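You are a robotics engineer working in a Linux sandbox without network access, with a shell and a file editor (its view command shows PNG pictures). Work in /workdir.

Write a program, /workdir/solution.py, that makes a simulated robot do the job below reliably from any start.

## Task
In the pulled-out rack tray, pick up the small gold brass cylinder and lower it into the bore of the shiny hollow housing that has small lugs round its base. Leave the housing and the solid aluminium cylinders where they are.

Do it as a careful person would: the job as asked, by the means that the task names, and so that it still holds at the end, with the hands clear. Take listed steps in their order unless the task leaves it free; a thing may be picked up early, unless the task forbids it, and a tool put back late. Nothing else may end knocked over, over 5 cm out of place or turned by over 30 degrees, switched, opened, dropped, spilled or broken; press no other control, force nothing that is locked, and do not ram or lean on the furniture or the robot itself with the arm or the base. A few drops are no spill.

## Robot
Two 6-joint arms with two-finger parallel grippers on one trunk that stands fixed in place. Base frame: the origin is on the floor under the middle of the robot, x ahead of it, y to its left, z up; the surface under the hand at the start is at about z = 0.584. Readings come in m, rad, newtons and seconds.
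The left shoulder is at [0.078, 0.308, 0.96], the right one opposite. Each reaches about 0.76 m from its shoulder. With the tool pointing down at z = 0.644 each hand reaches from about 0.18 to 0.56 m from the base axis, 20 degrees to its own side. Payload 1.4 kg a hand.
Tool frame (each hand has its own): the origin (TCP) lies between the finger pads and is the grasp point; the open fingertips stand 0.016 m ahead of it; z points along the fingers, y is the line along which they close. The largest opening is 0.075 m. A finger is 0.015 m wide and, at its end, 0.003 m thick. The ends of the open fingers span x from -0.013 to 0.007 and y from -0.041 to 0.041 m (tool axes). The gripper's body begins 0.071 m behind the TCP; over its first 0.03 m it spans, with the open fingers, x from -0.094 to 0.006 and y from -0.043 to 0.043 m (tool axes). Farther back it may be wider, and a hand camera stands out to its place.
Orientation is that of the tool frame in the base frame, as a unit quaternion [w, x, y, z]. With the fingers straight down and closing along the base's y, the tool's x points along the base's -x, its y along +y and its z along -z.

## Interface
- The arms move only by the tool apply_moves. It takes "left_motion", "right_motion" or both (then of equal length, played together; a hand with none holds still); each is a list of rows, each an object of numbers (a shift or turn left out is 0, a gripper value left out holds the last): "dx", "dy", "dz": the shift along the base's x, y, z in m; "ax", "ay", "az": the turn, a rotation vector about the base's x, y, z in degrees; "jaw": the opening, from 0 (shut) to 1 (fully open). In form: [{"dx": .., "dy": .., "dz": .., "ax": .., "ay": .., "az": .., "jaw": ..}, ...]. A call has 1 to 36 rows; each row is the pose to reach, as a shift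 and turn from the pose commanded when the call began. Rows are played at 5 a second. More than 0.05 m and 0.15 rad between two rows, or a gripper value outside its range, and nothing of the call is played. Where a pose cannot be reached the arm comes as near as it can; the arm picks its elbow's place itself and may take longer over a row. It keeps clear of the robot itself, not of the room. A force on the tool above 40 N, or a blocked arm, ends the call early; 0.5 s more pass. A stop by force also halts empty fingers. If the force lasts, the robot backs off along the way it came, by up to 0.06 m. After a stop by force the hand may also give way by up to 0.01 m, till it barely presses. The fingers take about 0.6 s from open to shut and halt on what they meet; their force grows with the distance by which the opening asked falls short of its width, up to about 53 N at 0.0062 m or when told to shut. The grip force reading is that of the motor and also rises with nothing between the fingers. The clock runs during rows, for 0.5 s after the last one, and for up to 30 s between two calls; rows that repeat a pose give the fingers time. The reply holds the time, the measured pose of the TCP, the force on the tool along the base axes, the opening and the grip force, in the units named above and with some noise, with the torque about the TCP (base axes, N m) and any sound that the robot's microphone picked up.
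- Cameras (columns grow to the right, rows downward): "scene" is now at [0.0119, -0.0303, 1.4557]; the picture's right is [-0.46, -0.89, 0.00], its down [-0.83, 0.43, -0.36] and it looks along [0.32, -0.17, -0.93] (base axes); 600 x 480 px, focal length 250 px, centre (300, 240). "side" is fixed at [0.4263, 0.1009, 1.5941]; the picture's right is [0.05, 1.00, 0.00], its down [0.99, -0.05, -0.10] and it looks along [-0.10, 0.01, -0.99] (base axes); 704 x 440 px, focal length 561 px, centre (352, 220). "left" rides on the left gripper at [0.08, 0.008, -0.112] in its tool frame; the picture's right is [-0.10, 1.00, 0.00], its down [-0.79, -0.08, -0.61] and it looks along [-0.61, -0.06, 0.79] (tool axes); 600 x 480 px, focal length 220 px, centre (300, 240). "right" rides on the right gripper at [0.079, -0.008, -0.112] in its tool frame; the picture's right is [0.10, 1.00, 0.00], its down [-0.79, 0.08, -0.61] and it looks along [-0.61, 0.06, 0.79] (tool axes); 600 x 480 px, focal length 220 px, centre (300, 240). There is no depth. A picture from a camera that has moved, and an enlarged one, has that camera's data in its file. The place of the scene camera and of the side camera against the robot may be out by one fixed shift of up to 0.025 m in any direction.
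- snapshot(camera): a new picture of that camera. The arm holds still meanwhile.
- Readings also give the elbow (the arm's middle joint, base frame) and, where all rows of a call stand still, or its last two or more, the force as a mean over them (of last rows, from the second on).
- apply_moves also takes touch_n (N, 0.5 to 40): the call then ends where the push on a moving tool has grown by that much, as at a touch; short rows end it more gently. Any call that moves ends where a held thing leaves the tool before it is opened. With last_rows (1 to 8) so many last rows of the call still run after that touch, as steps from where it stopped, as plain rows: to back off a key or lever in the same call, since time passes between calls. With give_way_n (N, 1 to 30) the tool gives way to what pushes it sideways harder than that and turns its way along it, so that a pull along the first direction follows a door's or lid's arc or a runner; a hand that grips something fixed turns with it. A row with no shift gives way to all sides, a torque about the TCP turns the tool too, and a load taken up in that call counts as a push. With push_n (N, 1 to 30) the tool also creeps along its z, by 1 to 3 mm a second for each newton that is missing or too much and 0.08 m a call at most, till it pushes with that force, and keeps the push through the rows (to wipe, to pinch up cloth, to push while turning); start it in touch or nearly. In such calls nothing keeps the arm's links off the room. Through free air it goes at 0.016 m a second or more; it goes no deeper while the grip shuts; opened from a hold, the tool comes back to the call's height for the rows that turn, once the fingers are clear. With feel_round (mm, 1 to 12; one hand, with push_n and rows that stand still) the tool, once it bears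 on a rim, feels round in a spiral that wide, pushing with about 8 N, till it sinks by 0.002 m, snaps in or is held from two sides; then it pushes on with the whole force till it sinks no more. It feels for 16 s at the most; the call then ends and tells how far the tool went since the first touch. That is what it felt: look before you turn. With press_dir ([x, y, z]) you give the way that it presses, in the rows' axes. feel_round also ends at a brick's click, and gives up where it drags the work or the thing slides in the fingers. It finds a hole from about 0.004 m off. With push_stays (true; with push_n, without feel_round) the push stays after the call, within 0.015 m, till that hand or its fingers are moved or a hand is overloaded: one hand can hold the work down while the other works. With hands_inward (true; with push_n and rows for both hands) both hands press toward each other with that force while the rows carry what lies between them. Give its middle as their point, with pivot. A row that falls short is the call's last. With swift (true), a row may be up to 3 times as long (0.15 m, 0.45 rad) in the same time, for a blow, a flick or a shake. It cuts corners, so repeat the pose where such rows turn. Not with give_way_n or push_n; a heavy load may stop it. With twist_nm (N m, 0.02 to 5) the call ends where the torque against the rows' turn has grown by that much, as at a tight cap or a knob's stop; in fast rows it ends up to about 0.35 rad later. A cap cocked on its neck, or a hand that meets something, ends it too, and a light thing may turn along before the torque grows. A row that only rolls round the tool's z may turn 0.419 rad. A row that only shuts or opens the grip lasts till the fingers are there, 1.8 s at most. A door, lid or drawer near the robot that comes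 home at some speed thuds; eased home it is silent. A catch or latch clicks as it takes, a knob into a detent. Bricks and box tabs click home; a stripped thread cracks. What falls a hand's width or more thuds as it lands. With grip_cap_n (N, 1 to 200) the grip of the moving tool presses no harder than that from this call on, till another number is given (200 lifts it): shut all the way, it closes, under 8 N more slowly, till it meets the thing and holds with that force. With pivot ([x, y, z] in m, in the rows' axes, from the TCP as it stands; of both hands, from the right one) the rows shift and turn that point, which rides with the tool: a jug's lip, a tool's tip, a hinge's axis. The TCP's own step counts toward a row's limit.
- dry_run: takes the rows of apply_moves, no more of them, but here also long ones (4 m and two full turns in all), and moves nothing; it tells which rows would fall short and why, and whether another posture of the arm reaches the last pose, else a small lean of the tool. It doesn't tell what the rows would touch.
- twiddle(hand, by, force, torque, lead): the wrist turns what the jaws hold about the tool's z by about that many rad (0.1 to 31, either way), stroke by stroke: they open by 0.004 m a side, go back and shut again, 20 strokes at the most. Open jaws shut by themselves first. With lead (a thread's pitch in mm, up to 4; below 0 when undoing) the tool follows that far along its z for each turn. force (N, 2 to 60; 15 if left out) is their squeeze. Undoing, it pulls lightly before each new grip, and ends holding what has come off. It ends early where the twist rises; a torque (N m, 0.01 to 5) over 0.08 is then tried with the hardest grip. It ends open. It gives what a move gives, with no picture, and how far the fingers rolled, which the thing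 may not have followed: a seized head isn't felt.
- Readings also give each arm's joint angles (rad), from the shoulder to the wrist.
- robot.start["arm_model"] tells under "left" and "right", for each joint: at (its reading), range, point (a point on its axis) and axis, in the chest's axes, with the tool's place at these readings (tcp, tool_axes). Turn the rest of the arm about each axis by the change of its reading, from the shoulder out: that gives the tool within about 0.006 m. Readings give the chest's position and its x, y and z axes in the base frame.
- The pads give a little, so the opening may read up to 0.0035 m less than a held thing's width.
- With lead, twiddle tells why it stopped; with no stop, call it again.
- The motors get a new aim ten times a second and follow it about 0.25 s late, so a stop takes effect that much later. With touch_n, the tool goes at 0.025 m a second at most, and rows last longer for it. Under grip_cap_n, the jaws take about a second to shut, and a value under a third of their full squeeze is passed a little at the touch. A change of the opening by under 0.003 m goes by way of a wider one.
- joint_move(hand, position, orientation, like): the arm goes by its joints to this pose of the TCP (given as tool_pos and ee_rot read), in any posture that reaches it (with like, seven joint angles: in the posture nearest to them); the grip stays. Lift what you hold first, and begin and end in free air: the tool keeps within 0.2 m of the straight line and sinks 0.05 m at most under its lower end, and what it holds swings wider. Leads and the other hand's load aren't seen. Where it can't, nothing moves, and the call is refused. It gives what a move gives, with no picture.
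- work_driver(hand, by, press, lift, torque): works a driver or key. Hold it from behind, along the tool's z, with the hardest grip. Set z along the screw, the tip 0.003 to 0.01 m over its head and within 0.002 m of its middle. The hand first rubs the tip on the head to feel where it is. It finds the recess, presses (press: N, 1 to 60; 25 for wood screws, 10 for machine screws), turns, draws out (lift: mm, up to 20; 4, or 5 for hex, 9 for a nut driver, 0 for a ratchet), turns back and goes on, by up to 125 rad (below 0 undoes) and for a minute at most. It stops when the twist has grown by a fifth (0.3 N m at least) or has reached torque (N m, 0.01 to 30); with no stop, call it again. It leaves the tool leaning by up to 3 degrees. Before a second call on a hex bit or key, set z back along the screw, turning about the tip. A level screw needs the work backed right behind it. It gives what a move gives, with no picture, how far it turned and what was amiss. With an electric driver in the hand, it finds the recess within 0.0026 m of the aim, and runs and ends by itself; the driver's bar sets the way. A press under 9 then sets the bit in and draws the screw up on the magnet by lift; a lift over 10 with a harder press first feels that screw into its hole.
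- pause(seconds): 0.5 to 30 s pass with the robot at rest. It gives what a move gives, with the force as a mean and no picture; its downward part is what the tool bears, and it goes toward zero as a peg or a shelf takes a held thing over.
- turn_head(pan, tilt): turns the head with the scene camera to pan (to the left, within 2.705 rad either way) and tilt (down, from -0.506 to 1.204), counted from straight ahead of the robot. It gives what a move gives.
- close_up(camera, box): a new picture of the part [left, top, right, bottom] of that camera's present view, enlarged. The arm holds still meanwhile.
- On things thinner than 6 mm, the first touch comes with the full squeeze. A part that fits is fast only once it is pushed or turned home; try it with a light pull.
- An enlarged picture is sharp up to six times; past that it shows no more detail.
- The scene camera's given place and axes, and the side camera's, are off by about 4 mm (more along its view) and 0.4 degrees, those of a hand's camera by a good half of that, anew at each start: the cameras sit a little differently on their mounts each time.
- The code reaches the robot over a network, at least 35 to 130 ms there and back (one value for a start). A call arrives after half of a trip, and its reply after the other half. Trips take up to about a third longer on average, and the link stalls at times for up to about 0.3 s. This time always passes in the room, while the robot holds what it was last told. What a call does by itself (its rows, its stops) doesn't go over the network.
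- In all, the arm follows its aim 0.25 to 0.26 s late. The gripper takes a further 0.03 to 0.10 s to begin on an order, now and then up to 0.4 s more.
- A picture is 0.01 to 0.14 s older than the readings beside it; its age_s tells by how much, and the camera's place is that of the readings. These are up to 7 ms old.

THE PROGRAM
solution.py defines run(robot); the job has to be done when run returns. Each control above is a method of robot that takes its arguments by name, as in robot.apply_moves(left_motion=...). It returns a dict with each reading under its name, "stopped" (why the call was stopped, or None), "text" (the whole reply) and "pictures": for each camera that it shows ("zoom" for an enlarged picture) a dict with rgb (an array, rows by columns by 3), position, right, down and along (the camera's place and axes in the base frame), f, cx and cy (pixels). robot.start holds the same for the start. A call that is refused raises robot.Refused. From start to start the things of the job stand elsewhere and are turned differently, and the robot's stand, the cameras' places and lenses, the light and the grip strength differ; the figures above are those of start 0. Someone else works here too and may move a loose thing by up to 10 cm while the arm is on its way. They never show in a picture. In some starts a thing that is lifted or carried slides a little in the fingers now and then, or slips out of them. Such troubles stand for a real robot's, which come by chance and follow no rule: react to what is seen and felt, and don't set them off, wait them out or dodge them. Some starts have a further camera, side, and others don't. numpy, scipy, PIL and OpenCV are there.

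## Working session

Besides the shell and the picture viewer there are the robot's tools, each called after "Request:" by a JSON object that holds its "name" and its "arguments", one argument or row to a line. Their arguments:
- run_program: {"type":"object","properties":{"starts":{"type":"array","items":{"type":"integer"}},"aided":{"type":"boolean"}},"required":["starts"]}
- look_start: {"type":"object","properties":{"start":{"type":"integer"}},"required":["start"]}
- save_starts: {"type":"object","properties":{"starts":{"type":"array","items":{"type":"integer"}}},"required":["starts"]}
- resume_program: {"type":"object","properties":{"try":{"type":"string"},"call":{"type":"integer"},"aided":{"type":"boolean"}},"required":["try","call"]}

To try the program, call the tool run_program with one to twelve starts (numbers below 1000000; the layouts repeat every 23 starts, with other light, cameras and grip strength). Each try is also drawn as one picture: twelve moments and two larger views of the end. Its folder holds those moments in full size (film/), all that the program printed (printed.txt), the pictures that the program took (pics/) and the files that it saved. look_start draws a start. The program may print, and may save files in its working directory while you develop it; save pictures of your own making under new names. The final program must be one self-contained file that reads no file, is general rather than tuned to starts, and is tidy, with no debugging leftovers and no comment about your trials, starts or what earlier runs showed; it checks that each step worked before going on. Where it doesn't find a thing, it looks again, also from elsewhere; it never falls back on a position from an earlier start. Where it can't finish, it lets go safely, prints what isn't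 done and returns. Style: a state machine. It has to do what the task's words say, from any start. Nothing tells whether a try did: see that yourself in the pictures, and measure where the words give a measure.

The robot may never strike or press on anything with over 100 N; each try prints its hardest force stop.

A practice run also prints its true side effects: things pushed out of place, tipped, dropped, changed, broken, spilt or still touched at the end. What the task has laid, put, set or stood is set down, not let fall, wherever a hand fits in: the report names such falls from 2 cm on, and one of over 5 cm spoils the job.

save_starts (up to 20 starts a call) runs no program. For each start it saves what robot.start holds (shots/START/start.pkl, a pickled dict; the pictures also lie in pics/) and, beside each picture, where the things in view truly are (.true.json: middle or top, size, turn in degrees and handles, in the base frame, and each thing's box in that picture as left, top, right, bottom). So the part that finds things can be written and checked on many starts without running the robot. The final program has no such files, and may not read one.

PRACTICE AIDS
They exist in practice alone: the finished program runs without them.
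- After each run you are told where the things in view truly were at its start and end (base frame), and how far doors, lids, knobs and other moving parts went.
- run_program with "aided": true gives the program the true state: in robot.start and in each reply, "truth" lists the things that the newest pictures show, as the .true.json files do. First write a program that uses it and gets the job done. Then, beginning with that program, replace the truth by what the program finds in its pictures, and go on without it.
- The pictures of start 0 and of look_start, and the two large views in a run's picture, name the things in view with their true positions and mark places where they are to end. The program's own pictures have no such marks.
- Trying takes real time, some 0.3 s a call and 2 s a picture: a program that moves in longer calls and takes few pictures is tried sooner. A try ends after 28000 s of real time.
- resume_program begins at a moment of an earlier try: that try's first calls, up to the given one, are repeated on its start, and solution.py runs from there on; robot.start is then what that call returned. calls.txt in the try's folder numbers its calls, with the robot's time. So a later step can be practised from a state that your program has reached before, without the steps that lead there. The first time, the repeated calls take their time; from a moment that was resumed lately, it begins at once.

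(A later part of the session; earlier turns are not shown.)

```bash
cd /workdir && ls && wc -l main.py dev.py && ls runs/015_start1 runs/015_start1/* | head -80
```

```text
data.py
dev.py
exp1.py
exp2.py
exp3.py
exp4.py
exp5.py
fits.pkl
lib0.py
main.py
main_v1.py
mont.py
pics
rect.py
runs
shots
solution.py
start0
t1.py
t2.py
t3.py
t4.py
t5.py
t6.py
t7.py
t8.py
t9.py
tools_show.py
v
vis.py
 1002 main.py
   49 dev.py
 1051 total
runs/015_start1/calls.txt
runs/015_start1/film.png
runs/015_start1/log.txt
runs/015_start1/printed.txt
runs/015_start1/solution.py

runs/015_start1:
calls.txt
film
film.png
log.txt
pics
printed.txt
solution.py

runs/015_start1/film:
00_0s.png
01_16s.png
02_28s.png
03_42s.png
04_56s.png
05_68s.png
06_80s.png
07_89s.png
08_107s.png
09_121s.png
10_136s.png
11_156s.png

runs/015_start1/pics:
000_left.json
000_left.png
000_right.json
000_right.png
000_scene.json
000_scene.png
000_side.json
000_side.png
005_right.json
005_right.png
006_zoom.json
006_zoom.png
007_zoom.json
007_zoom.png
120_right.json
120_right.png
121_zoom.json
121_zoom.png
123_right.json
123_right.png
124_zoom.json
124_zoom.png
126_right.json
126_right.png
127_zoom.json
127_zoom.png
133_right.json
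133_right.png
134_zoom.json
134_zoom.png
139_right.json
139_right.png
140_scene.json
140_scene.png
144_right.json
144_right.png
146_zoom.json
146_zoom.png
147_zoom.json
147_zoom.png
152_right.json
152_right.png
153_zoom.json
153_zoom.png
159_right.json
159_right.png
160_zoom.json
160_zoom.png
161_scene.json
161_scene.png
```

```bash
cd /workdir && sed -n 1,520p main.py
```

```text
"""Picks up the brass billet and lowers it into the bore of the lugged housing.

The arm's readings are off by some degrees and it sags under the billet, so every
fine move is worked out from close pictures of the right hand's camera: a model of
the billet or of the housing is fitted to the edges, which gives its place and its
axis against the hand. The axis of a standing thing also tells which way is up.
A billet that has slipped out and fallen over is first stood up again on bare mat.
"""
import math
from collections import Counter
from dataclasses import dataclass
from functools import lru_cache
from itertools import chain, product

import cv2
import numpy as np
from scipy.optimize import least_squares
from scipy.spatial.transform import Rotation

UP = np.array([0.0, 0.0, 1.0])

# The work (m).
MAT_Z = 0.584
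BILLET_R, BILLET_H, BILLET_CHAMFER = 0.020, 0.055, 0.001
HOUSING_R, HOUSING_H, SEAT_DEPTH = 0.059, 0.056, 0.044
RIM_OUTER, RIM_INNER = 0.0340, 0.0296
# The housing's round edges as (radius, height over the rim), from the rim down.
BORE_PROFILE = [(RIM_INNER, 0), (0.0287, -0.0012), (0.0288, -0.0162), (0.0267, -0.0172),
                (0.0267, -SEAT_DEPTH), (0.0193, -SEAT_DEPTH), (0.0195, -HOUSING_H)]
OUTER_PROFILE = [(RIM_OUTER, 0), (0.0353, -0.0022), (0.0352, -0.0098), (0.0377, -0.0105),
                 (0.0375, -0.0150), (0.0503, -0.0420)]
RIM_Z = MAT_Z + HOUSING_H
SEARCH_MIDDLE, SEARCH_HALF = np.array([0.45, -0.2, RIM_Z]), 0.36

# The robot (m, degrees); TIP, CAMERA and HAND_CORNERS are in the tool frame.
SHOULDER = np.array([0.06, -0.30, 0.0])
TIP = np.array([-0.002, 0.0, 0.016])
CAMERA = np.array([0.079, -0.008, -0.112])
HAND_CORNERS = [(x, y, z) for x, z in ((-0.094, -0.071), (0.097, -0.099), (0.111, -0.117))
                for y in (-0.04, -0.02, 0, 0.02, 0.04)]
FULL_OPENING = 0.075
LEAN_RANGE = (-33, 52)
CLEAR_OF_CHEST_X = 0.33
EASY_REACH = np.array([0.38, -0.22, MAT_Z])
LEFT_PARKING = np.array([0.30, 0.32, 0.97])
# Places to look from, as x, y, heading and lean.
LOOKOUTS = [(0.40, -0.17, 10, 0), (0.36, -0.20, 25, -20), (0.47, -0.12, 20, 12),
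            (0.42, -0.32, 0, 5), (0.38, -0.05, 30, 0)]

# The way the job is done (m, N, degrees); heights are those of the fingertips.
GRIP_DEPTH = 0.014
SIDE_OPENING, RELEASE_OPENING = 0.064, 0.045
CARRY_Z = RIM_Z + 0.025 + BILLET_H - GRIP_DEPTH
SEATED_Z = RIM_Z - SEAT_DEPTH + BILLET_H - GRIP_DEPTH
HIGH_LOOK_Z, LOW_LOOK_Z = 0.90, 0.80
TOUCH_FORCE = 8
UPRIGHT_TILT, SELF_RIGHTING_TILT = 15, 28
REACH_MARGINS = (0.015, 0.007, 0.0)


# ---------------------------------------------------------------- geometry

def unit(v):
    return v / np.linalg.norm(v, axis=-1, keepdims=True)


def across(v, axis=UP):
    """The part of v that is square to the axis."""
    return v - (v @ axis) * axis


def angle_between(a, b):
    return math.degrees(math.acos(np.clip(a @ b, -1.0, 1.0)))


def turn_about(axis, degrees):
    return Rotation.from_rotvec(np.asarray(axis, float) * math.radians(degrees)).as_matrix()


def turn_onto(a, b):
    """The shortest rotation that takes direction a to direction b."""
    normal = np.cross(a, b)
    return turn_about(normal / max(np.linalg.norm(normal), 1e-12), angle_between(a, b))


def frame_of(axis):
    """A right-handed frame whose z is this axis."""
    x = unit(np.cross(axis, np.eye(3)[np.argmin(np.abs(axis))]))
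    return np.column_stack([x, np.cross(axis, x), axis])


def circle(radius, z, count):
    a = np.linspace(0, 2 * math.pi, count, endpoint=False)
    return np.column_stack([radius * np.cos(a), radius * np.sin(a), np.full(count, z)])


def bearing(v):
    return math.degrees(math.atan2(v[1], v[0]))


def attitude(heading, lean):
    """The tool pointing down, its fingertips swung out by lean toward the heading (degrees)."""
    return turn_about(UP, heading) @ turn_about([0, 1, 0], -lean) @ np.diag([-1.0, 1.0, -1.0])


def lean_of(rotation):
    return math.degrees(math.atan2(-rotation[2, 0], -rotation[2, 2]))


def at_z(point, z):
    return np.array([point[0], point[1], z])


def apart(a, b, axis=UP):
    """The distance between two points, square to the axis."""
    return np.linalg.norm(across(a - b, axis))


@dataclass
class Sighting:
    """The billet's middle or the middle of the housing's rim, with its axis."""
    point: np.ndarray
    axis: np.ndarray
    support: float = 0.0

    def along(self, distance):
        return self.point + distance * self.axis

    @property
    def tilt(self):
        return angle_between(self.axis, UP)

    @property
    def upright(self):
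        return self.tilt < UPRIGHT_TILT


# ---------------------------------------------------------------- pictures

class View:
    """A picture with its camera."""

    def __init__(self, camera, picture):
        self.camera = camera
        self.eye = np.asarray(picture["position"], float)
        self.axes = np.array([picture[k] for k in ("right", "down", "along")], float)
        self.f = picture["f"]
        self.centre = np.array([picture["cx"], picture["cy"]]) - 0.5
        self.rgb = cv2.GaussianBlur(np.asarray(picture["rgb"], np.float32), (0, 0), 0.8)
        self.size = np.array(self.rgb.shape[1::-1])
        red, green, blue = cv2.split(self.rgb)
        self.yellow = np.minimum(red, green) - blue
        self.gold = self.yellow / (green + 12)
        self.gold -= max(float(np.percentile(self.gold, 35)), 0.0)
        self.light = np.log(self.rgb.mean(axis=2) + 20)

    def depth(self, points):
        return (points - self.eye) @ self.axes[2]

    def scale(self, point):
        """Pixels to the metre at that point."""
        return self.f / max(self.depth(point), 0.02)

    def project(self, points):
        local = (points - self.eye) @ self.axes.T
        return self.centre + self.f * local[..., :2] / np.maximum(local[..., 2:], 1e-3)

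    def at_height(self, pixel, z):
        ray = np.append((pixel - self.centre) / self.f, 1.0) @ self.axes
        return self.eye + ray * (z - self.eye[2]) / min(ray[2], -1e-3)

    def shows(self, pixels):
        return np.all((pixels >= 2) & (pixels <= self.size - 3), axis=-1)


def sample(image, pixels):
    pixels = pixels.astype(np.float32)
    return cv2.remap(image, pixels[..., 0], pixels[..., 1], cv2.INTER_LINEAR, borderMode=cv2.BORDER_REPLICATE)


def edge_profiles(image, pixels, normals, steps, band):
    """The image at these steps along each normal, averaged over a band to either side."""
    sideways = normals[:, None, ::-1] * [band, -band]
    lines = pixels[:, None] + steps[None, :, None] * normals[:, None]
    return np.mean([sample(image, lines + k * sideways) for k in (-1, -0.5, 0, 0.5, 1)], axis=0)


def strongest_edge(image, pixels, normals, reach, band):
    """Along each normal, the offset and the size of the image's steepest fall."""
    steps = np.arange(-math.ceil(reach) - 2, math.ceil(reach) + 2.01, 0.5)
    profile = edge_profiles(image, pixels, normals, steps, band)
    fall, steps = profile[:, :-6] - profile[:, 6:], steps[3:-3]
    best = np.argmax((fall * np.exp(-0.5 * (steps / reach) ** 2))[:, 1:-1], axis=1) + 1
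    before, peak, after = (fall[np.arange(len(pixels)), best + k] for k in (-1, 0, 1))
    shift = np.clip(0.5 * (before - after) / np.minimum(before - 2 * peak + after, -1e-6), -1, 1)
    return steps[best] + 0.5 * shift, peak


def fit_edges(view, guess, outline, stages, axis_sigma):
    """Shifts and tilts a round body till its outline lies on the picture's edges.

    Each stage names an image, the contrast of a clear edge in it and how far to search (m).
    The result's support is the share of the outline that ends on an edge.
    """
    body = guess
    for image, contrast, reach in stages:
        scale, frame = view.scale(body.point), frame_of(body.axis)
        points, normals = outline(body)
        if len(points) < 30:
            return Sighting(body.point, body.axis)
        pixels = view.project(points)
        offset, strength = strongest_edge(image, pixels, normals, max(reach * scale, 1.5), 0.0008 * scale)
        weight = view.shows(pixels) * np.clip(strength / contrast - 0.3, 0, 1)
        targets = pixels + offset[:, None] * normals
        noise = max(0.25 * reach * scale, 0.6)

        def turn(x):
            return Rotation.from_rotvec(frame[:, :2] @ x[3:]).as_matrix()

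        def misses(x):
            moved = body.point + x[:3] + (points - body.point) @ turn(x).T
            return np.sum((view.project(moved) - targets) * normals, axis=1)

        def residuals(x):
            miss = misses(x) / noise
            tilt = (turn(x) @ body.axis - guess.axis) / math.radians(axis_sigma)
            return np.concatenate([0.4 * weight * np.sign(miss) * np.sqrt(np.log1p(miss ** 2)), tilt, x[:3] / 0.03])

        x = least_squares(residuals, np.zeros(5), x_scale=[1e-3] * 3 + [0.02] * 2, max_nfev=15).x
        on_edge = (weight > 0.2) & (np.abs(misses(x)) < max(0.0005 * scale, 1.0))
        body = Sighting(body.point + x[:3], turn(x) @ body.axis, float(on_edge.mean()))
    return body


# ---------------------------------------------------------------- the billet in a picture

BILLET_EDGES = np.vstack([circle(BILLET_R - inset, end * (BILLET_H / 2 - BILLET_CHAMFER + inset), 72)
                          for end in (-1, 1) for inset in (0, BILLET_CHAMFER)])


def billet_points(billet):
    return billet.point + BILLET_EDGES @ frame_of(billet.axis).T


def seated_in(housing):
    return Sighting(housing.along(BILLET_H / 2 - SEAT_DEPTH), housing.axis)


def billet_outline(view, billet, housing=None, count=140):
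    """Points on the billet's silhouette that the housing leaves in view, with their outward normals."""
    points = billet_points(billet)
    pixels = view.project(points)
    hull = cv2.convexHull(pixels.astype(np.float32), returnPoints=False).ravel()
    hull = np.append(hull, hull[0])
    sides = np.diff(pixels[hull], axis=0)
    way = np.append(0, np.cumsum(np.linalg.norm(sides, axis=1)))
    stops = (np.arange(count) + 0.5) / count * way[-1]
    points = np.column_stack([np.interp(stops, way, points[hull, k]) for k in range(3)])
    normals = unit(sides[np.searchsorted(way, stops) - 1][:, ::-1] * [1, -1])
    normals *= np.sign(np.sum(normals * (view.project(points) - pixels.mean(axis=0)), axis=1))[:, None]
    seen = np.ones(count, bool) if housing is None else ~hidden_by(view, housing, points)
    return points[seen], normals[seen]


def gold_patches(view):
    """The pixels of each gold patch, largest first."""
    mask = cv2.morphologyEx((view.gold > 0.19).astype(np.uint8), cv2.MORPH_OPEN, np.ones((3, 3), np.uint8))
    mask = cv2.morphologyEx(mask, cv2.MORPH_CLOSE, np.ones((5, 5), np.uint8))
    _, labels, stats, _ = cv2.connectedComponentsWithStats(mask)
    areas = stats[1:, cv2.CC_STAT_AREA]
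    patches = (labels == k + 1 for k in np.argsort(-areas)[:12] if areas[k] >= 25)
    return [np.argwhere(patch)[:, ::-1] for patch in patches if np.percentile(view.gold[patch], 90) > 0.28]


def fit_patch(view, patch, guess, axis_sigma):
    """A rough pose of the billet, from how far its patch extends in each direction."""
    ways = circle(1, 0, 36)[:, :2].T
    extent = (patch @ ways).max(axis=0)
    frame, noise = frame_of(guess.axis), max(0.001 * view.scale(guess.point), 1.0)

    def pose(x):
        return guess.point + x[:3], Rotation.from_rotvec(frame[:, :2] @ x[3:]).as_matrix() @ frame

    def residuals(x):
        middle, turned = pose(x)
        miss = (view.project(middle + BILLET_EDGES[::3] @ turned.T) @ ways).max(axis=0) - extent
        return np.concatenate([miss / noise, x[3:] / math.radians(axis_sigma), x[:3] / 0.04])

    x = least_squares(residuals, np.zeros(5), x_scale=[1e-3] * 3 + [0.02] * 2, loss="soft_l1", max_nfev=30).x
    middle, turned = pose(x)
    return Sighting(middle, turned[:, 2])


def fit_billet(view, guess, axis_sigma, housing=None):
    stages = [(view.gold, 0.1, reach) for reach in (0.005, 0.003, 0.0015)]
    stages += [(view.yellow, 8, reach) for reach in (0.001, 0.0006, 0.0006)]
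    return fit_edges(view, guess, lambda body: billet_outline(view, body, housing), stages, axis_sigma)


def loose_billet(view, near, housing=None):
    """The best fit of a standing, a lying or a seated billet to the gold at that place."""
    middle, reach = view.project(near), 0.045 * view.scale(near)
    patches = [p for p in gold_patches(view) if np.linalg.norm(p.mean(axis=0) - middle) < reach]
    if not patches:
        return None
    patch = np.vstack([p for p in patches if len(p) > 0.1 * len(patches[0])])
    fits = [fit_billet(view, seated_in(housing), 6, housing)] if housing else []
    for axis in [UP, *circle(1, 0, 8)[:4]]:
        if not any(fit.support > 0.85 for fit in fits):
            rough = fit_patch(view, patch, Sighting(near, axis), 6 if axis is UP else 25)
            fits.append(fit_billet(view, rough, 8, housing))
    best = max(fits, key=lambda fit: fit.support)
    return Sighting(best.point, best.axis * math.copysign(1, best.axis[2]), best.support)


# ---------------------------------------------------------------- the housing in a picture

def ring_candidates(view, middle, axis, half, step):
    """Places on a plane where a bright ring of the rim's size lies, best first."""
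    ticks = np.arange(-half - 0.04, half + 0.04, step)
    frame = turn_onto(UP, axis)
    points = middle + ticks[:, None, None] * frame[:, 0] + ticks[None, :, None] * frame[:, 1]
    pixels = view.project(points)
    blur = np.clip(0.4 * step * view.scale(middle), 0.1, 3.0)
    flat = cv2.GaussianBlur(sample(cv2.GaussianBlur(view.light, (0, 0), blur), pixels), (0, 0), 0.8)
    slope = np.array(np.gradient(flat))
    slope *= (view.shows(pixels) & (view.depth(points) > 0.03)) / np.maximum(np.hypot(*slope), 0.03)

    ticks = np.arange(-round(0.04 / step), round(0.04 / step) + 1) * step
    out = np.array(np.meshgrid(ticks, ticks, indexing="ij"))
    radius = np.hypot(*out) + 1e-9

    def rising_outward(edge):
        band = np.exp(-0.5 * ((radius - edge) / (0.6 * step)) ** 2)
        kernels = out / radius * band / band.sum()
        return sum(cv2.filter2D(slope[k], -1, kernels[k], borderType=cv2.BORDER_CONSTANT) for k in (0, 1))

    score = np.max([np.sqrt(np.maximum(rising_outward(RIM_INNER * size), 0)
                            * np.maximum(-rising_outward(RIM_OUTER * size), 0))
                    for size in (0.94, 0.97, 1.0, 1.03, 1.06)], axis=0)
    peaks = np.argwhere((score == cv2.dilate(score, np.ones((25, 25)))) & (score > 0.3))
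    return sorted((Sighting(points[i, j], axis, float(score[i, j])) for i, j in peaks), key=lambda s: -s.support)


def passes_at(view, points, housing, z):
    """How far from the housing's axis the sight line to each point crosses the level z."""
    height, eye_height = (points - housing.point) @ housing.axis, (view.eye - housing.point) @ housing.axis
    crossing = points + (view.eye - points) * ((z - height) / (eye_height - height))[:, None]
    return np.linalg.norm(crossing - housing.along(z), axis=1)


def hidden_by(view, housing, points):
    """Which of the points the housing hides, be they in its bore or behind it."""
    height = (points - housing.point) @ housing.axis
    inside = np.linalg.norm(points - housing.point - np.outer(height, housing.axis), axis=1) < RIM_OUTER
    at_rim = passes_at(view, points, housing, 0)
    return (height < 0) & np.where(inside, at_rim > RIM_INNER - 0.002, at_rim < RIM_OUTER + 0.004)


def housing_outline(view, housing):
    """Points on the housing's visible round edges, with their normals in the picture."""
    frame = frame_of(housing.axis)
    all_points, all_normals = [], []
    for profile, side in ((BORE_PROFILE, -1), (OUTER_PROFILE, 1)):
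        for k, (radius, z) in enumerate(profile):
            points = housing.point + circle(radius, z, 90) @ frame.T
            pixels = view.project(points)
            seen = view.shows(pixels)
            for upper_radius, upper_z in profile[:k]:
                seen &= side * (passes_at(view, points, housing, upper_z) - upper_radius) > 0.0003
            normals = unit((np.roll(pixels, -1, axis=0) - np.roll(pixels, 1, axis=0))[:, ::-1] * [1, -1])
            all_points.append(points[seen])
            all_normals.append(normals[seen])
    return np.vstack(all_points), np.vstack(all_normals)


def fit_housing(view, guess, axis_sigma):
    """Searches round the guess for the pose that lays the most of the housing's edges on edges.

    The metal mirrors the room, so an edge may go either way in brightness or only in colour.
    """
    covered = np.zeros(view.light.shape, np.uint8)
    for patch in gold_patches(view)[:1]:
        cv2.fillConvexPoly(covered, cv2.convexHull(patch.astype(np.int32)), 1)
    colour = np.log(view.rgb + 20)
    draws = np.random.default_rng(0).standard_normal((8000, 5))
    housing, support = guess, 0.0
    for spread in (1.0, 0.3):
        points, normals = housing_outline(view, housing)
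        free = sample(covered, view.project(points)[None])[0] == 0 if len(points) else []
        if np.sum(free) < 120:
            return Sighting(guess.point, guess.axis)
        points, normals = points[free], normals[free]
        pixels, scale = view.project(points), view.scale(housing.point)

        reach = math.ceil(0.008 * scale)
        profile = edge_profiles(colour, pixels, normals, np.arange(-reach - 1, reach + 1.01, 0.5), 0.001 * scale)
        edges = np.linalg.norm(profile[:, 4:] - profile[:, :-4], axis=2)
        edges = edges / (edges + 0.08) - 0.25
        edges[:, [0, -1]] = 0

        # Five ways to move: across and along the sight line, and two tilts.
        shifts = (frame_of(unit(housing.point - view.eye)) * [0.0012, 0.0012, 0.025 * view.depth(housing.point)]).T
        tilts = frame_of(housing.axis).T[:2] * math.radians(axis_sigma)
        motions = [np.broadcast_to(shift, points.shape) for shift in shifts]
        motions += [np.cross(tilt, points - housing.point) for tilt in tilts]
        slides = np.array([np.sum((view.project(points + 0.1 * m) - pixels) * normals, axis=1) * 10 for m in motions])

        def edge_share(x):
            columns = np.clip(np.rint(2 * (x @ slides + reach)).astype(int), 0, edges.shape[1] - 1)
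            return edges[np.arange(len(points)), columns].mean(axis=1)

        def merit(x):
            tilt = (housing.axis + np.cross(x[:, 3:] @ tilts, housing.axis) - guess.axis) / math.radians(axis_sigma)
            return edge_share(x) - 0.003 * np.sum(tilt ** 2, axis=1)

        tried = spread * draws
        for step in (0.2, 0.1, 0.05, 0.025):
            best = tried[np.argsort(-merit(tried))[:20]]
            tried = np.vstack([best, np.repeat(best, 60, axis=0) + step * np.roll(draws, len(tried), axis=1)[:1200]])
        x = tried[np.argmax(merit(tried))]
        support = float(edge_share(x[None])[0]) + 0.25
        housing = Sighting(housing.point + x[:3] @ shifts, Rotation.from_rotvec(x[3:] @ tilts).apply(housing.axis))
    return Sighting(housing.point, housing.axis, support)


# ---------------------------------------------------------------- looking

class Floor:
    """Where the tray's mat was seen to lie bare; its red flecks tell it from all else."""

    CELL = 0.002

    def __init__(self):
        ticks = np.arange(-SEARCH_HALF, SEARCH_HALF, self.CELL)
        self.cells = at_z(SEARCH_MIDDLE, MAT_Z) + ticks[:, None, None] * [1, 0, 0] + ticks[None, :, None] * [0, 1, 0]
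        self.bare = np.zeros(self.cells.shape[:2], bool)
        self.rooms = np.zeros(self.bare.shape, np.float32)

    def distance_to(self, mask):
        return cv2.distanceTransform((~mask).astype(np.uint8), cv2.DIST_L2, 5) * self.CELL

    def add(self, view):
        red, green, blue = cv2.split(np.log(view.rgb + 20))
        hue = red - np.maximum(green, blue) - np.maximum(green - blue, 0)
        flecks = np.minimum(np.abs(hue - cv2.GaussianBlur(hue, (0, 0), 2.5)), 0.035)
        pixels = view.project(self.cells)
        flecked = sample(cv2.GaussianBlur(flecks, (0, 0), 2.5), pixels) > 0.012
        self.bare |= view.shows(pixels) & (flecked | (sample(view.gold, pixels) > 0.19))
        self.rooms = self.distance_to(self.distance_to(self.bare) > 0.012) - 0.016

    def room(self, points):
        """How far it is from under each point to the end of the bare mat."""
        return sample(self.rooms, (points - self.cells[0, 0])[None, :, 1::-1] / self.CELL)[0]


class Eyes:
    """Takes pictures and finds the two things in them."""

    def __init__(self, robot):
        self.robot = robot

    def look(self, camera="right"):
        return View(camera, self.robot.snapshot(camera=camera)["pictures"][camera])

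    def close_up(self, view, points):
        """An enlarged picture round these points."""
        pixels = np.clip(view.project(points), 0, view.size)
        low, high = pixels.min(axis=0), pixels.max(axis=0)
        half = view.size / 2 * np.clip(np.max(1.3 * (high - low) / view.size), 1 / 6, 0.95)
        middle = np.clip((low + high) / 2, half, view.size - half)
        box = [int(v) for v in np.concatenate([middle - half, middle + half])]
        return View(view.camera, self.robot.close_up(camera=view.camera, box=box)["pictures"]["zoom"])

    def find_billet(self, view, housing=None):
        """The billet anywhere on the tray, or None; housing is about where that one stands."""
        for patch in gold_patches(view):
            near = view.at_height(patch.mean(axis=0), MAT_Z + BILLET_H / 2)
            size = math.sqrt(len(patch)) / view.scale(near)
            if np.max(np.abs(near - SEARCH_MIDDLE)) > SEARCH_HALF or not 0.02 < size < 0.15:
                continue
            ball = near + 0.04 * np.vstack([np.eye(3), -np.eye(3)])
            close = housing and apart(near, housing.point) < 0.12
            beside = self.find_housing(view, housing.point, UP, 0.06) if close else None
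            billet = loose_billet(self.close_up(view, ball), near, beside)
            if billet and billet.support > 0.6 and -0.04 < billet.point[2] - MAT_Z < 0.13:
                return billet
        return None

    def find_housing(self, view, middle=SEARCH_MIDDLE, axis=UP, half=SEARCH_HALF, axis_sigma=6):
        """The housing within that distance of a place at the rim's height, or None."""
        for ring in ring_candidates(view, middle, axis, half, 0.0015 if half > 0.2 else 0.0012)[:2]:
            near = self.close_up(view, ring.point + circle(RIM_OUTER + 0.004, 0, 12))
            sharper = ring_candidates(near, ring.point, axis, 0.008, 0.001)
            housing = fit_housing(near, sharper[0] if sharper else ring, axis_sigma)
            if housing.support > (0.55 if half > 0.2 else 0.45) and abs(housing.point[2] - middle[2]) < 0.05:
                return housing
        return None

    def follow_billet(self, view, expected, housing=None):
        """The billet close to where it is expected, in the fingers or in the bore, or None."""
        near = self.close_up(view, billet_points(expected))
        billet = fit_billet(near, expected, 3, housing)
        for drop in (0.008, 0.016):
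            if billet.support < 0.6:
                lower = fit_billet(near, Sighting(expected.along(-drop), expected.axis), 6, housing)
                billet = max(billet, lower, key=lambda fit: fit.support)
        return billet if billet.support > 0.5 else None


# ---------------------------------------------------------------- the arms

def against_sag(tip, rotation):
    """The pose to command so that the hand is at this one once it bears the billet."""
    out = across(tip - SHOULDER)
    reach = np.linalg.norm(out)
    raised = turn_about(np.cross(unit(out), UP), 8 * reach) @ rotation
    return tip + 0.045 * out + 0.125 * reach ** 2 * UP, raised
```

```bash
cd /workdir && sed -n 520,1002p main.py; cat dev.py
```

```text
class Hand:
    """One arm. A pose is the place of the fingertips' middle with the tool's rotation."""

    def __init__(self, robot, side):
        self.robot, self.side = robot, side
        self.squeezing = False
        self.read(robot.start)

    def read(self, reply):
        w, x, y, z = reply[f"{self.side}_ee_rot"]
        self.rotation = Rotation.from_quat([x, y, z, w]).as_matrix()
        self.position = np.asarray(reply[f"{self.side}_tool_pos"], float)
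        self.tip = self.position + self.rotation @ TIP
        self.opening = reply[f"{self.side}_grip_width"]
        self.stopped = reply["stopped"]

    def holds_billet(self):
        return self.squeezing and any(-0.005 < self.opening - width < 0.003 for width in (2 * BILLET_R, BILLET_H))

    def step_to(self, tip, rotation):
        """The shift and turn to command so that the readings come to this pose."""
        poses = [(self.tip, self.rotation), (tip, rotation)]
        (tip0, rotation0), (tip1, rotation1) = (against_sag(*pose) if self.holds_billet() else pose for pose in poses)
        turn = Rotation.from_matrix(rotation1 @ rotation0.T).as_rotvec(degrees=True)
        return np.concatenate([tip1 - tip0 - (rotation1 - rotation0) @ TIP, turn])

    def rows(self, steps, **jaw):
        rows = [dict(zip(("dx", "dy", "dz", "ax", "ay", "az"), map(float, step)), **jaw) for step in steps]
        return {f"{self.side}_motion": rows}

    def passes(self, poses):
        """Whether the arm can go straight from one of these poses to the next."""
        reply = self.robot.dry_run(**self.rows([self.step_to(*pose) for pose in poses]))
        return "fall short" not in reply["text"]

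    def detour(self, tip, rotation):
        """Poses on a way there on which the hand turns only well clear of the robot's chest."""
        first, last = (np.maximum(point, [CLEAR_OF_CHEST_X, -np.inf, -np.inf]) for point in (self.tip, tip))
        middle, lean = (first + last) / 2, (lean_of(self.rotation) + lean_of(rotation)) / 2
        return [(first, self.rotation), (middle, attitude(bearing(middle - SHOULDER), lean)), (last, rotation)]

    def reaches(self, poses):
        return self.passes(poses) or self.passes(self.detour(*poses[0]) + poses)

    def move(self, tip, rotation=None, pace=0.025, **options):
        """Goes straight there, by about pace a row, easing in and out."""
        step = self.step_to(tip, self.rotation if rotation is None else rotation)
        length, angle = np.linalg.norm(step[:3]), np.linalg.norm(step[3:])
        count = int(np.clip(math.ceil(max(length / pace, angle / 5)), 1, 35))
        shares = np.linspace(0, 1, count + 1)[1:]
        if "touch_n" not in options:
            shares = np.append(shares - 0.06 * np.sin(2 * math.pi * shares), 1.0)
        self.read(self.robot.apply_moves(**self.rows(np.outer(shares, step)), **options))

    def settle(self, tip, rotation, within=0.003, pace=0.025):
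        """Goes there, and corrects what the soft joints leave over."""
        self.move(tip, rotation, pace)
        if not self.stopped and within < np.linalg.norm(tip - self.tip) < 0.03:
            self.move(tip, rotation, pace)

    def travel(self, tip, rotation):
        """Goes there through free air, by the detour if the straight way is barred."""
        for pose in [] if self.passes([(tip, rotation)]) else self.detour(tip, rotation):
            self.move(*pose)
            if self.stopped:
                return
        self.settle(tip, rotation, within=0.008, pace=0.02 if self.holds_billet() else 0.025)

    def rise(self, z=CARRY_Z):
        if self.tip[2] < z - 0.005:
            self.move(at_z(self.tip, z), pace=0.015)

    def lower_by_feel(self, z):
        self.move(at_z(self.tip, z), pace=0.004, touch_n=TOUCH_FORCE)

    def set_opening(self, opening):
        self.squeezing = opening == 0
        self.read(self.robot.apply_moves(**self.rows(np.zeros((4, 6)), jaw=opening / FULL_OPENING)))


def hand_points(tip, rotation, opening):
    """Points on the outside of the fingers, the gripper's body and the camera."""
    fingers = [(x, side * (opening / 2 + 0.003 + 0.24 * back), TIP[2] - back)
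               for back in (0, 0.015, 0.03, 0.045) for x in (0.006, -0.002, -0.01 - back) for side in (-1, 1)]
    return tip + (np.array(fingers + HAND_CORNERS) - TIP) @ rotation.T


@dataclass(frozen=True)
class Grasp:
    """A way to take the billet: across its round side, or by its two ends."""
    heading: float
    lean: float
    by_ends: bool = False

    @property
    def opening(self):
        return FULL_OPENING if self.by_ends else SIDE_OPENING

    def pose(self, billet):
        """The hand's pose on this billet, with the fingers square to what they press."""
        rotation = attitude(self.heading, self.lean)
        closing = rotation[:, 1]
        square = unit((closing @ billet.axis) * billet.axis if self.by_ends else across(closing, billet.axis))
        if billet.upright:
            tip = billet.along(BILLET_H / 2 - GRIP_DEPTH)
        else:
            ahead = turn_about(UP, self.heading)[:, 0] @ billet.axis
            toward_top = 0 if self.by_ends else math.copysign(0.008, ahead if billet.tilt > 70 else 1)
            tip = billet.along(toward_top) - 0.009 * across(UP, billet.axis)
        return tip, turn_onto(closing, square) @ rotation


# ---------------------------------------------------------------- the job

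class Job:
    """A state machine: each state checks its own result and returns the next state."""

    MOST_VISITS = 20

    def __init__(self, robot):
        self.robot = robot
        self.eyes = Eyes(robot)
        self.hand = Hand(robot, "right")
        self.floor = Floor()
        self.billet = self.housing = self.held = None
        self.grasp = self.blocked = None
        self.done, self.trouble = False, ""

    def run(self):
        state, visits = self.make_room, Counter()
        while state:
            visits[state] += 1
            try:
                if visits[state] > self.MOST_VISITS:
                    state = self.fail(f"the step '{state.__name__}' failed again and again")
                state = state()
            except self.robot.Refused as refusal:
                state = None if self.trouble else self.fail(f"the robot refused a call ({refusal})")
        print("Done: the brass cylinder stands in the housing's bore." if self.done else
              f"Not done: the brass cylinder was not seen seated in the housing's bore, because {self.trouble}.")

    def fail(self, trouble):
        self.trouble = trouble
        return self.give_up

    # -- seeing

    def levelled(self, point, up):
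        """A point seen by the hand's camera, rid of the tilt in the hand's readings."""
        return self.hand.tip + turn_onto(up, UP) @ (point - self.hand.tip)

    def views(self, height):
        """Ever new views of the tray, the hand's from about that height."""
        if self.hand.tip[2] > height - 0.05:
            yield self.eyes.look()
        for k, (x, y, heading, lean) in enumerate(LOOKOUTS):
            self.hand.rise()
            self.hand.travel(np.array([x, y, height]), attitude(heading, lean))
            yield self.eyes.look()
            if k:
                yield self.eyes.look("scene")

    def held_billet(self):
        """Where the billet should be, if it sits in the fingers as last seen."""
        return Sighting(self.hand.position + self.hand.rotation @ self.held.point, self.hand.rotation @ self.held.axis)

    def note_held(self, billet):
        self.held = Sighting((billet.point - self.hand.position) @ self.hand.rotation, billet.axis @ self.hand.rotation)

    def see_held(self, view, housing=None):
        billet = self.eyes.follow_billet(view, self.held_billet(), housing)
        if billet:
            self.note_held(billet)
        return self.held_billet()

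    def see_housing_below(self, view):
        """The housing near its last place, or None."""
        rim = self.hand.tip + turn_onto(UP, self.housing.axis) @ (self.housing.point - self.hand.tip)
        housing = self.eyes.find_housing(view, rim, self.housing.axis, 0.14, 3)
        if housing is None and self.hand.holds_billet() and self.hand.tip[2] < rim[2] + 0.03:
            # With the billet deep in its bore it is much hidden, but it cannot have gone.
            return Sighting(rim, self.housing.axis)
        if housing:
            self.housing = Sighting(self.levelled(housing.point, housing.axis), housing.axis)
        return housing

    # -- planning

    def room(self, points, with_floor):
        """How near these points come to the housing and, if asked, to all else on the mat."""
        height = points[:, 2] - MAT_Z
        housing_radius = np.interp(height, [0.014, 0.041], [HOUSING_R, RIM_OUTER + 0.003])
        beside = np.linalg.norm((points - self.housing.point)[:, :2], axis=1) - housing_radius
        if with_floor:
            beside = np.minimum(beside, self.floor.room(points))
        return float(np.min(np.maximum(beside, height - HOUSING_H)))

    def room_for(self, grasp):
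        """The room for the open hand at the billet, and for the camera's sight of a standing one."""
        tip, rotation = grasp.pose(self.billet)
        room = self.room(hand_points(tip, rotation, grasp.opening), with_floor=not self.billet.upright)
        if self.billet.upright:
            sight = np.linspace(self.billet.point, tip + rotation @ (CAMERA - TIP), 15)
            room = min(room, self.room(sight, with_floor=False))
        if self.blocked and abs(math.cos(math.radians(grasp.heading - self.blocked.heading))) > 0.8:
            room -= 1
        return room

    def heading_over_housing(self, lean, margin):
        """A heading with which the hand can work at the housing with that much reach to spare."""
        rim = self.housing.point
        out = across(rim - SHOULDER)
        for heading in (bearing(out), bearing(out) + 20, 50, 60, 70, 80, -60):
            rotation = attitude(heading, lean + 200 * margin)
            poses = [against_sag(at_z(rim + margin * unit(out), CARRY_Z), attitude(heading, lean))]
            poses += [(at_z(rim - [margin, 0, 0], z), rotation) for z in (CARRY_Z + margin, SEATED_Z - 0.01)]
            if self.hand.reaches(poses[self.hand.holds_billet():]):
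                return heading
        return None

    def standing_grasps(self, serves_housing):
        """First those whose lean also serves at the housing; the others need a stop on the way."""
        out = bearing(self.billet.point - SHOULDER)
        for margin, lean in product((*REACH_MARGINS, None), (12, 20, 27, 34, 4, -6, -14, -24, 41)):
            if margin is None or serves_housing(lean, margin):
                yield from (Grasp(out + turn, lean) for turn in (0, 20, -20, 45, -45, 70, -70, 100, -100))

    def fallen_grasps(self):
        """First those with which the hand can stand the billet up; the others only move it."""
        along = bearing(self.billet.axis)
        for lean in (LEAN_RANGE[0], -24, -14, 0, 12, 24):
            yield from (Grasp(along + turn, lean) for turn in (0, 180))
            if lean >= 0 and self.billet.tilt > 75:
                yield from (Grasp(along + turn, lean, by_ends=True) for turn in (90, -90))

    def pick_poses(self, grasp):
        """Over the billet, at it with reach to spare either way, and lifted."""
        tip, rotation = grasp.pose(self.billet)
        spare = 0.015 * unit(across(tip - SHOULDER))
        over = at_z(tip, max(tip[2] + 0.04, CARRY_Z - 0.01))
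        return [(over, rotation), (tip - spare, rotation), (tip + spare, rotation),
                against_sag(at_z(tip, max(tip[2], CARRY_Z)) + spare, rotation)]

    def resting_lean(self):
        """The lean that has the held billet on its end if the hand can go so far, else on its side."""
        axis = self.held.axis * -math.copysign(1, self.held.axis[2])
        on_end = math.degrees(math.atan2(-axis[0], -axis[2]))
        lean = float(np.clip(on_end, *LEAN_RANGE))
        if angle_between(attitude(0, lean) @ axis, UP) < SELF_RIGHTING_TILT:
            return lean
        return 0 if abs(axis[1]) > 0.7 else on_end - math.copysign(90, on_end)

    def resting_poses(self):
        """Poses that have the held billet on the mat: the roomy ones first, then the easy ones."""
        lean, held = self.resting_lean(), billet_points(self.held) - TIP
        ticks = np.linspace(-0.12, 0.12, 9)
        ranked = []
        for dx, dy, turn in product(ticks[2:], ticks, (0, 30, -30, 60, -60)):
            spot = EASY_REACH + [dx, dy, 0]
            rotation = attitude(bearing(spot - SHOULDER) + turn, lean)
            points = held @ rotation.T
            tip = spot - at_z(points.mean(axis=0), points[:, 2].min())
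            room = min(self.room(hand_points(tip, rotation, self.grasp.opening), with_floor=True),
                       self.room(spot[None], with_floor=True) - 0.05, 0.025)
            ranked.append((math.hypot(dx, dy) + 0.001 * abs(turn) - 10 * room, (tip, rotation)))
        return [pose for _, pose in sorted(ranked, key=lambda entry: entry[0])]

    def line_up(self, billet, housing, height):
        """The hand's pose that has the billet on the bore's axis, its foot that high over the rim."""
        turn = turn_onto(billet.axis, housing.axis) if angle_between(billet.axis, housing.axis) > 1.5 else np.eye(3)
        tip = housing.along(height) + turn @ (self.hand.tip - billet.along(-BILLET_H / 2))
        return self.levelled(tip, housing.axis), turn @ self.hand.rotation

    # -- states

    def make_room(self):
        """Takes the left hand away from the tray and turns the head toward it."""
        left = Hand(self.robot, "left")
        if left.tip[1] < LEFT_PARKING[1] - 0.05:
            left.settle(LEFT_PARKING, attitude(0, 0), within=0.02, pace=0.03)
            if left.tip[1] < LEFT_PARKING[1] - 0.1:
                return self.fail("the left arm could not be moved aside")
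        self.robot.turn_head(pan=math.radians(bearing(SEARCH_MIDDLE)), tilt=1.2)
        return self.survey

    def survey(self):
        """Finds both things afresh."""
        self.hand.rise()
        self.hand.set_opening(FULL_OPENING)
        self.floor = Floor()
        billet = housing = None
        for view in self.views(HIGH_LOOK_Z):
            if view.camera == "right":
                self.floor.add(view)
            housing = housing or self.eyes.find_housing(view)
            billet = billet or self.eyes.find_billet(view, housing)
            if billet and housing:
                if apart(billet.point, housing.point) > RIM_OUTER + 0.01:
                    billet.point[2] += MAT_Z - billet_points(billet)[:, 2].min()
                self.billet = Sighting(billet.point, UP if billet.upright else billet.axis)
                self.housing = Sighting(at_z(housing.point, RIM_Z), UP)
                return self.plan
        return self.fail("the housing was not found" if billet else "it was not found")

    def plan(self):
        """Chooses a grasp that is in reach and has room, and brings the hand over the billet."""
        self.hand.rise()
        serves_housing = lru_cache(None)(lambda lean, margin: self.heading_over_housing(lean, margin) is not None)
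        in_reach = lru_cache(None)(lambda grasp: self.hand.reaches(self.pick_poses(grasp)))
        for least_room in (0.008, 0.002, -0.5, -np.inf):
            for grasp in self.standing_grasps(serves_housing) if self.billet.upright else self.fallen_grasps():
                if self.room_for(grasp) > least_room and in_reach(grasp):
                    self.grasp = grasp
                    self.hand.set_opening(grasp.opening)
                    self.hand.travel(*self.pick_poses(grasp)[0])
                    return self.approach
        return self.fail("it is out of the arm's reach")

    def approach(self):
        """Brings the open fingers down round the billet, looking before each step."""
        planned = self.billet
        for attempt in range(8):
            billet = self.eyes.find_billet(self.eyes.look(), self.housing)
            if billet is None or billet.upright != planned.upright:
                self.blocked = self.grasp
                return self.survey
            up = billet.axis if billet.upright else UP
            self.billet = Sighting(self.levelled(billet.point, up), UP if billet.upright else billet.axis)
            if apart(self.billet.point, planned.point) > 0.03 or abs(self.billet.axis @ planned.axis) < 0.9:
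                return self.plan
            tip, rotation = self.grasp.pose(billet)
            over = billet_points(billet)[:, 2].max() - tip[2] + 0.014
            tip = self.levelled(tip, up)
            ahead, aside, height = (self.hand.tip - tip) @ turn_about(UP, self.grasp.heading)
            askew = angle_between(rotation[:, 1], self.hand.rotation[:, 1])
            slack = 0.0006 * attempt
            if abs(ahead) < 0.002 + slack and abs(aside) < 0.006 and -0.004 < height < 0.0005 + slack and askew < 6:
                self.note_held(billet)
                return self.grip
            if height > over + 0.012 or abs(ahead) > 0.01 or abs(aside) > 0.007 or askew > 8:
                self.hand.rise(tip[2] + over)
                self.hand.settle(tip + over * UP, rotation, pace=0.012)
            else:
                self.hand.settle(tip, rotation, within=0.002, pace=0.006)
        self.blocked = self.grasp
        return self.plan

    def grip(self):
        self.hand.set_opening(0)
        if self.hand.holds_billet():
            self.blocked = None
            return self.lift
        self.hand.set_opening(self.grasp.opening)
        self.blocked = self.grasp
        return self.survey

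    def lift(self):
        top, rotation = at_z(self.hand.tip, max(CARRY_Z, self.hand.tip[2] + 0.02)), self.hand.rotation
        self.hand.move(*against_sag(self.hand.tip + 0.01 * UP, rotation), pace=0.008)
        if self.hand.holds_billet():
            self.hand.settle(top, rotation, within=0.006, pace=0.015)
        if not self.hand.holds_billet():
            return self.survey
        self.see_held(self.eyes.look())
        return self.carry if self.billet.upright else self.put_down

    def carry(self):
        """Takes the billet over the housing, or puts it down for a new grasp if this one won't do."""
        self.hand.rise()
        billet = self.held_billet()
        depth = (billet.along(BILLET_H / 2) - self.hand.tip) @ billet.axis
        if depth < 0.006 or abs(self.resting_lean() - self.grasp.lean) > UPRIGHT_TILT:
            return self.put_down
        for margin in (*REACH_MARGINS, -0.008):
            heading = self.heading_over_housing(self.grasp.lean, margin)
            if heading is not None:
                height = CARRY_Z + max(GRIP_DEPTH - depth, 0)
                self.hand.travel(at_z(self.housing.point, height), attitude(heading, self.grasp.lean))
                return self.align if self.hand.holds_billet() else self.survey
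        return self.put_down

    def put_down(self):
        """Sets the billet on bare mat and lets go of it."""
        self.hand.rise()
        for tip, rotation in self.resting_poses():
            if self.hand.reaches([(at_z(tip, CARRY_Z), rotation), (tip - 0.02 * UP, rotation)]):
                self.hand.travel(at_z(tip, CARRY_Z), rotation)
                break
        else:
            tip, rotation = at_z(self.hand.tip, SEATED_Z), self.hand.rotation
        if self.hand.holds_billet():
            self.hand.settle(tip + 0.02 * UP, rotation, within=0.006, pace=0.012)
        before = np.inf
        while self.hand.holds_billet() and self.hand.tip[2] < before - 0.002:
            before = self.hand.tip[2]
            self.hand.lower_by_feel(min(before, tip[2]) - 0.015)
        self.hand.set_opening(self.grasp.opening)
        return self.withdraw if self.trouble else self.survey

    def align(self):
        """Brings the billet's foot just over the middle of the bore, its axis along the bore's."""
        aimed = self.housing.point
        for attempt in range(7):
            view = self.eyes.look()
            housing = self.see_housing_below(view)
            if housing is None:
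                return self.seek_housing
            billet = self.see_held(view)
            if apart(self.housing.point, aimed) > 0.035:
                return self.carry
            foot, slack = billet.along(-BILLET_H / 2), 1 + 0.25 * attempt
            if (apart(foot, housing.point, housing.axis) < 0.002 * slack and (foot - housing.point) @ housing.axis < 0.018
                    and angle_between(billet.axis, housing.axis) < 2.5 * slack):
                return self.insert
            self.hand.settle(*self.line_up(billet, housing, 0.012), within=0.0015, pace=0.008)
            if not self.hand.holds_billet():
                return self.survey
        return self.carry

    def seek_housing(self):
        for view in chain([self.eyes.look("scene")], self.views(LOW_LOOK_Z)):
            if not self.hand.holds_billet():
                return self.survey
            housing = self.eyes.find_housing(view)
            if housing:
                self.housing = Sighting(at_z(housing.point, RIM_Z), UP)
                return self.carry
        return self.fail("the housing was not found again")

    def insert(self):
        """Lowers the billet by feel, and believes a touch only if the picture shows it seated."""
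        self.hand.lower_by_feel(self.hand.tip[2] - 0.026)
        for attempt in range(7):
            if not self.hand.holds_billet():
                return self.survey
            touched, view = self.hand.stopped, self.eyes.look()
            housing = self.see_housing_below(view)
            if housing is None:
                break
            billet = self.see_held(view, housing)
            foot = billet.along(-BILLET_H / 2)
            sideways, depth = apart(foot, housing.point, housing.axis), (housing.point - foot) @ housing.axis
            if touched and depth > SEAT_DEPTH - 0.005:
                return self.release
            if sideways > 0.009:
                break
            if sideways > 0.002 + 0.001 * attempt:
                self.hand.move(*self.line_up(billet, housing, (0.005 if touched else -0.002) - depth), pace=0.004)
            else:
                self.hand.lower_by_feel(self.hand.tip[2] - (SEAT_DEPTH - depth) - 0.02)
        self.hand.rise()
        return self.align if self.hand.holds_billet() else self.survey

    def release(self):
        self.hand.set_opening(RELEASE_OPENING)
        self.hand.move(self.hand.tip + 0.03 * UP, pace=0.006)
        self.hand.set_opening(FULL_OPENING)
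        self.hand.rise()
        return self.verify

    def verify(self):
        """Looks from above whether the billet stands on its seat."""
        for view in chain([self.eyes.look()], self.views(LOW_LOOK_Z)):
            housing = self.see_housing_below(view) if view.camera == "right" else None
            billet = housing and self.eyes.follow_billet(view, seated_in(housing), housing)
            if billet:
                self.done = abs((billet.point - seated_in(housing).point) @ housing.axis) < 0.005
                break
        return self.withdraw if self.done else self.survey

    def give_up(self):
        return self.put_down if self.hand.holds_billet() else self.withdraw

    def withdraw(self):
        x, y, heading, lean = LOOKOUTS[0]
        self.hand.rise()
        self.hand.travel(np.array([x, y, HIGH_LOOK_Z]), attitude(heading, lean))
        return None


def run(robot):
    Job(robot).run()


# ---- development log
def _f(v, k=1e3): return np.round(np.asarray(v) * k, 1).tolist()
def _s(s): return None if s is None else f"p{_f(s.point)} ax{_f(s.axis, 57.3)} sup {s.support:.2f}"
def _wrap(cls, name):
    f = getattr(cls, name)
    def g(self, view, *a, **k):
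        r = f(self, view, *a, **k); print(f"    {name} {view.camera} {_s(r)}"); return r
    setattr(cls, name, g)
for _n in ("find_billet", "find_housing", "follow_billet"): _wrap(Eyes, _n)
_STATES = []
def _state(name):
    f = getattr(Job, name)
    def g(self):
        _STATES.append(name); print(name, '(call %d)' % self.robot.n, self.grasp if name == 'approach' else ''); return f(self)
    g.__name__ = name
    setattr(Job, name, g)
for _n in "make_room survey plan approach grip lift carry put_down align seek_housing insert release verify give_up withdraw".split(): _state(_n)
class _Robot:
    def __init__(s, r): s.r = r; s.start = r.start; s.Refused = r.Refused; s.n = 0; s.notes = []
    def __getattr__(s, name):
        def g(**k):
            s.n += 1
            r = getattr(s.r, name)(**k)
            if name == 'apply_moves' and 'right_motion' in k:
                row = k['right_motion'][-1]
                extra = ' | '.join(r['text'].split('head pan')[1].split('\n')[1:])
                if extra.strip() and 'as much as was asked' not in extra: s.notes.append(f"#{s.n} " + extra[:110])
                print(f"  #{s.n} t{r['t']} d{_f([row[x] for x in ('dx','dy','dz')])} a{_f([row[x] for x in ('ax','ay','az')],1)} {'T' if 'touch_n' in k else ''} -> {_f(r['right_tool_pos'])} w{r['right_grip_width']} F{r['right_force']} {extra[:100]}")
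            if name == 'snapshot' and 'truth' in r:
                print('    truth', [(t['centre'], t.get('tilt'), t.get('yaw')) for t in r['truth'] if 'brass' in t['name'] or 'housing' in t['name']])
            return r
        return g
_see = Job.see_held
def _see_held(self, view, housing=None):
    b = _see(self, view, housing)
    print('    foot-rim', _f(self.levelled(b.along(-BILLET_H / 2), self.housing.axis) - self.housing.point), 'angle %.1f' % angle_between(b.axis, self.housing.axis), 'held', _f(self.held.point), _f(self.held.axis, 1e2))
    return b
Job.see_held = _see_held
def run(robot):
    import sys, io, contextlib, traceback
    r = _Robot(robot); log = io.StringIO()
    try:
        with contextlib.redirect_stdout(log): Job(r).run()
    except Exception:
        log.write(traceback.format_exc()); print(traceback.format_exc()[-700:])
    open('log.txt', 'w').write(log.getvalue())
    print(' '.join(_STATES)); print('\n'.join(r.notes)[:700]); print(log.getvalue().strip().split('\n')[-1])
```

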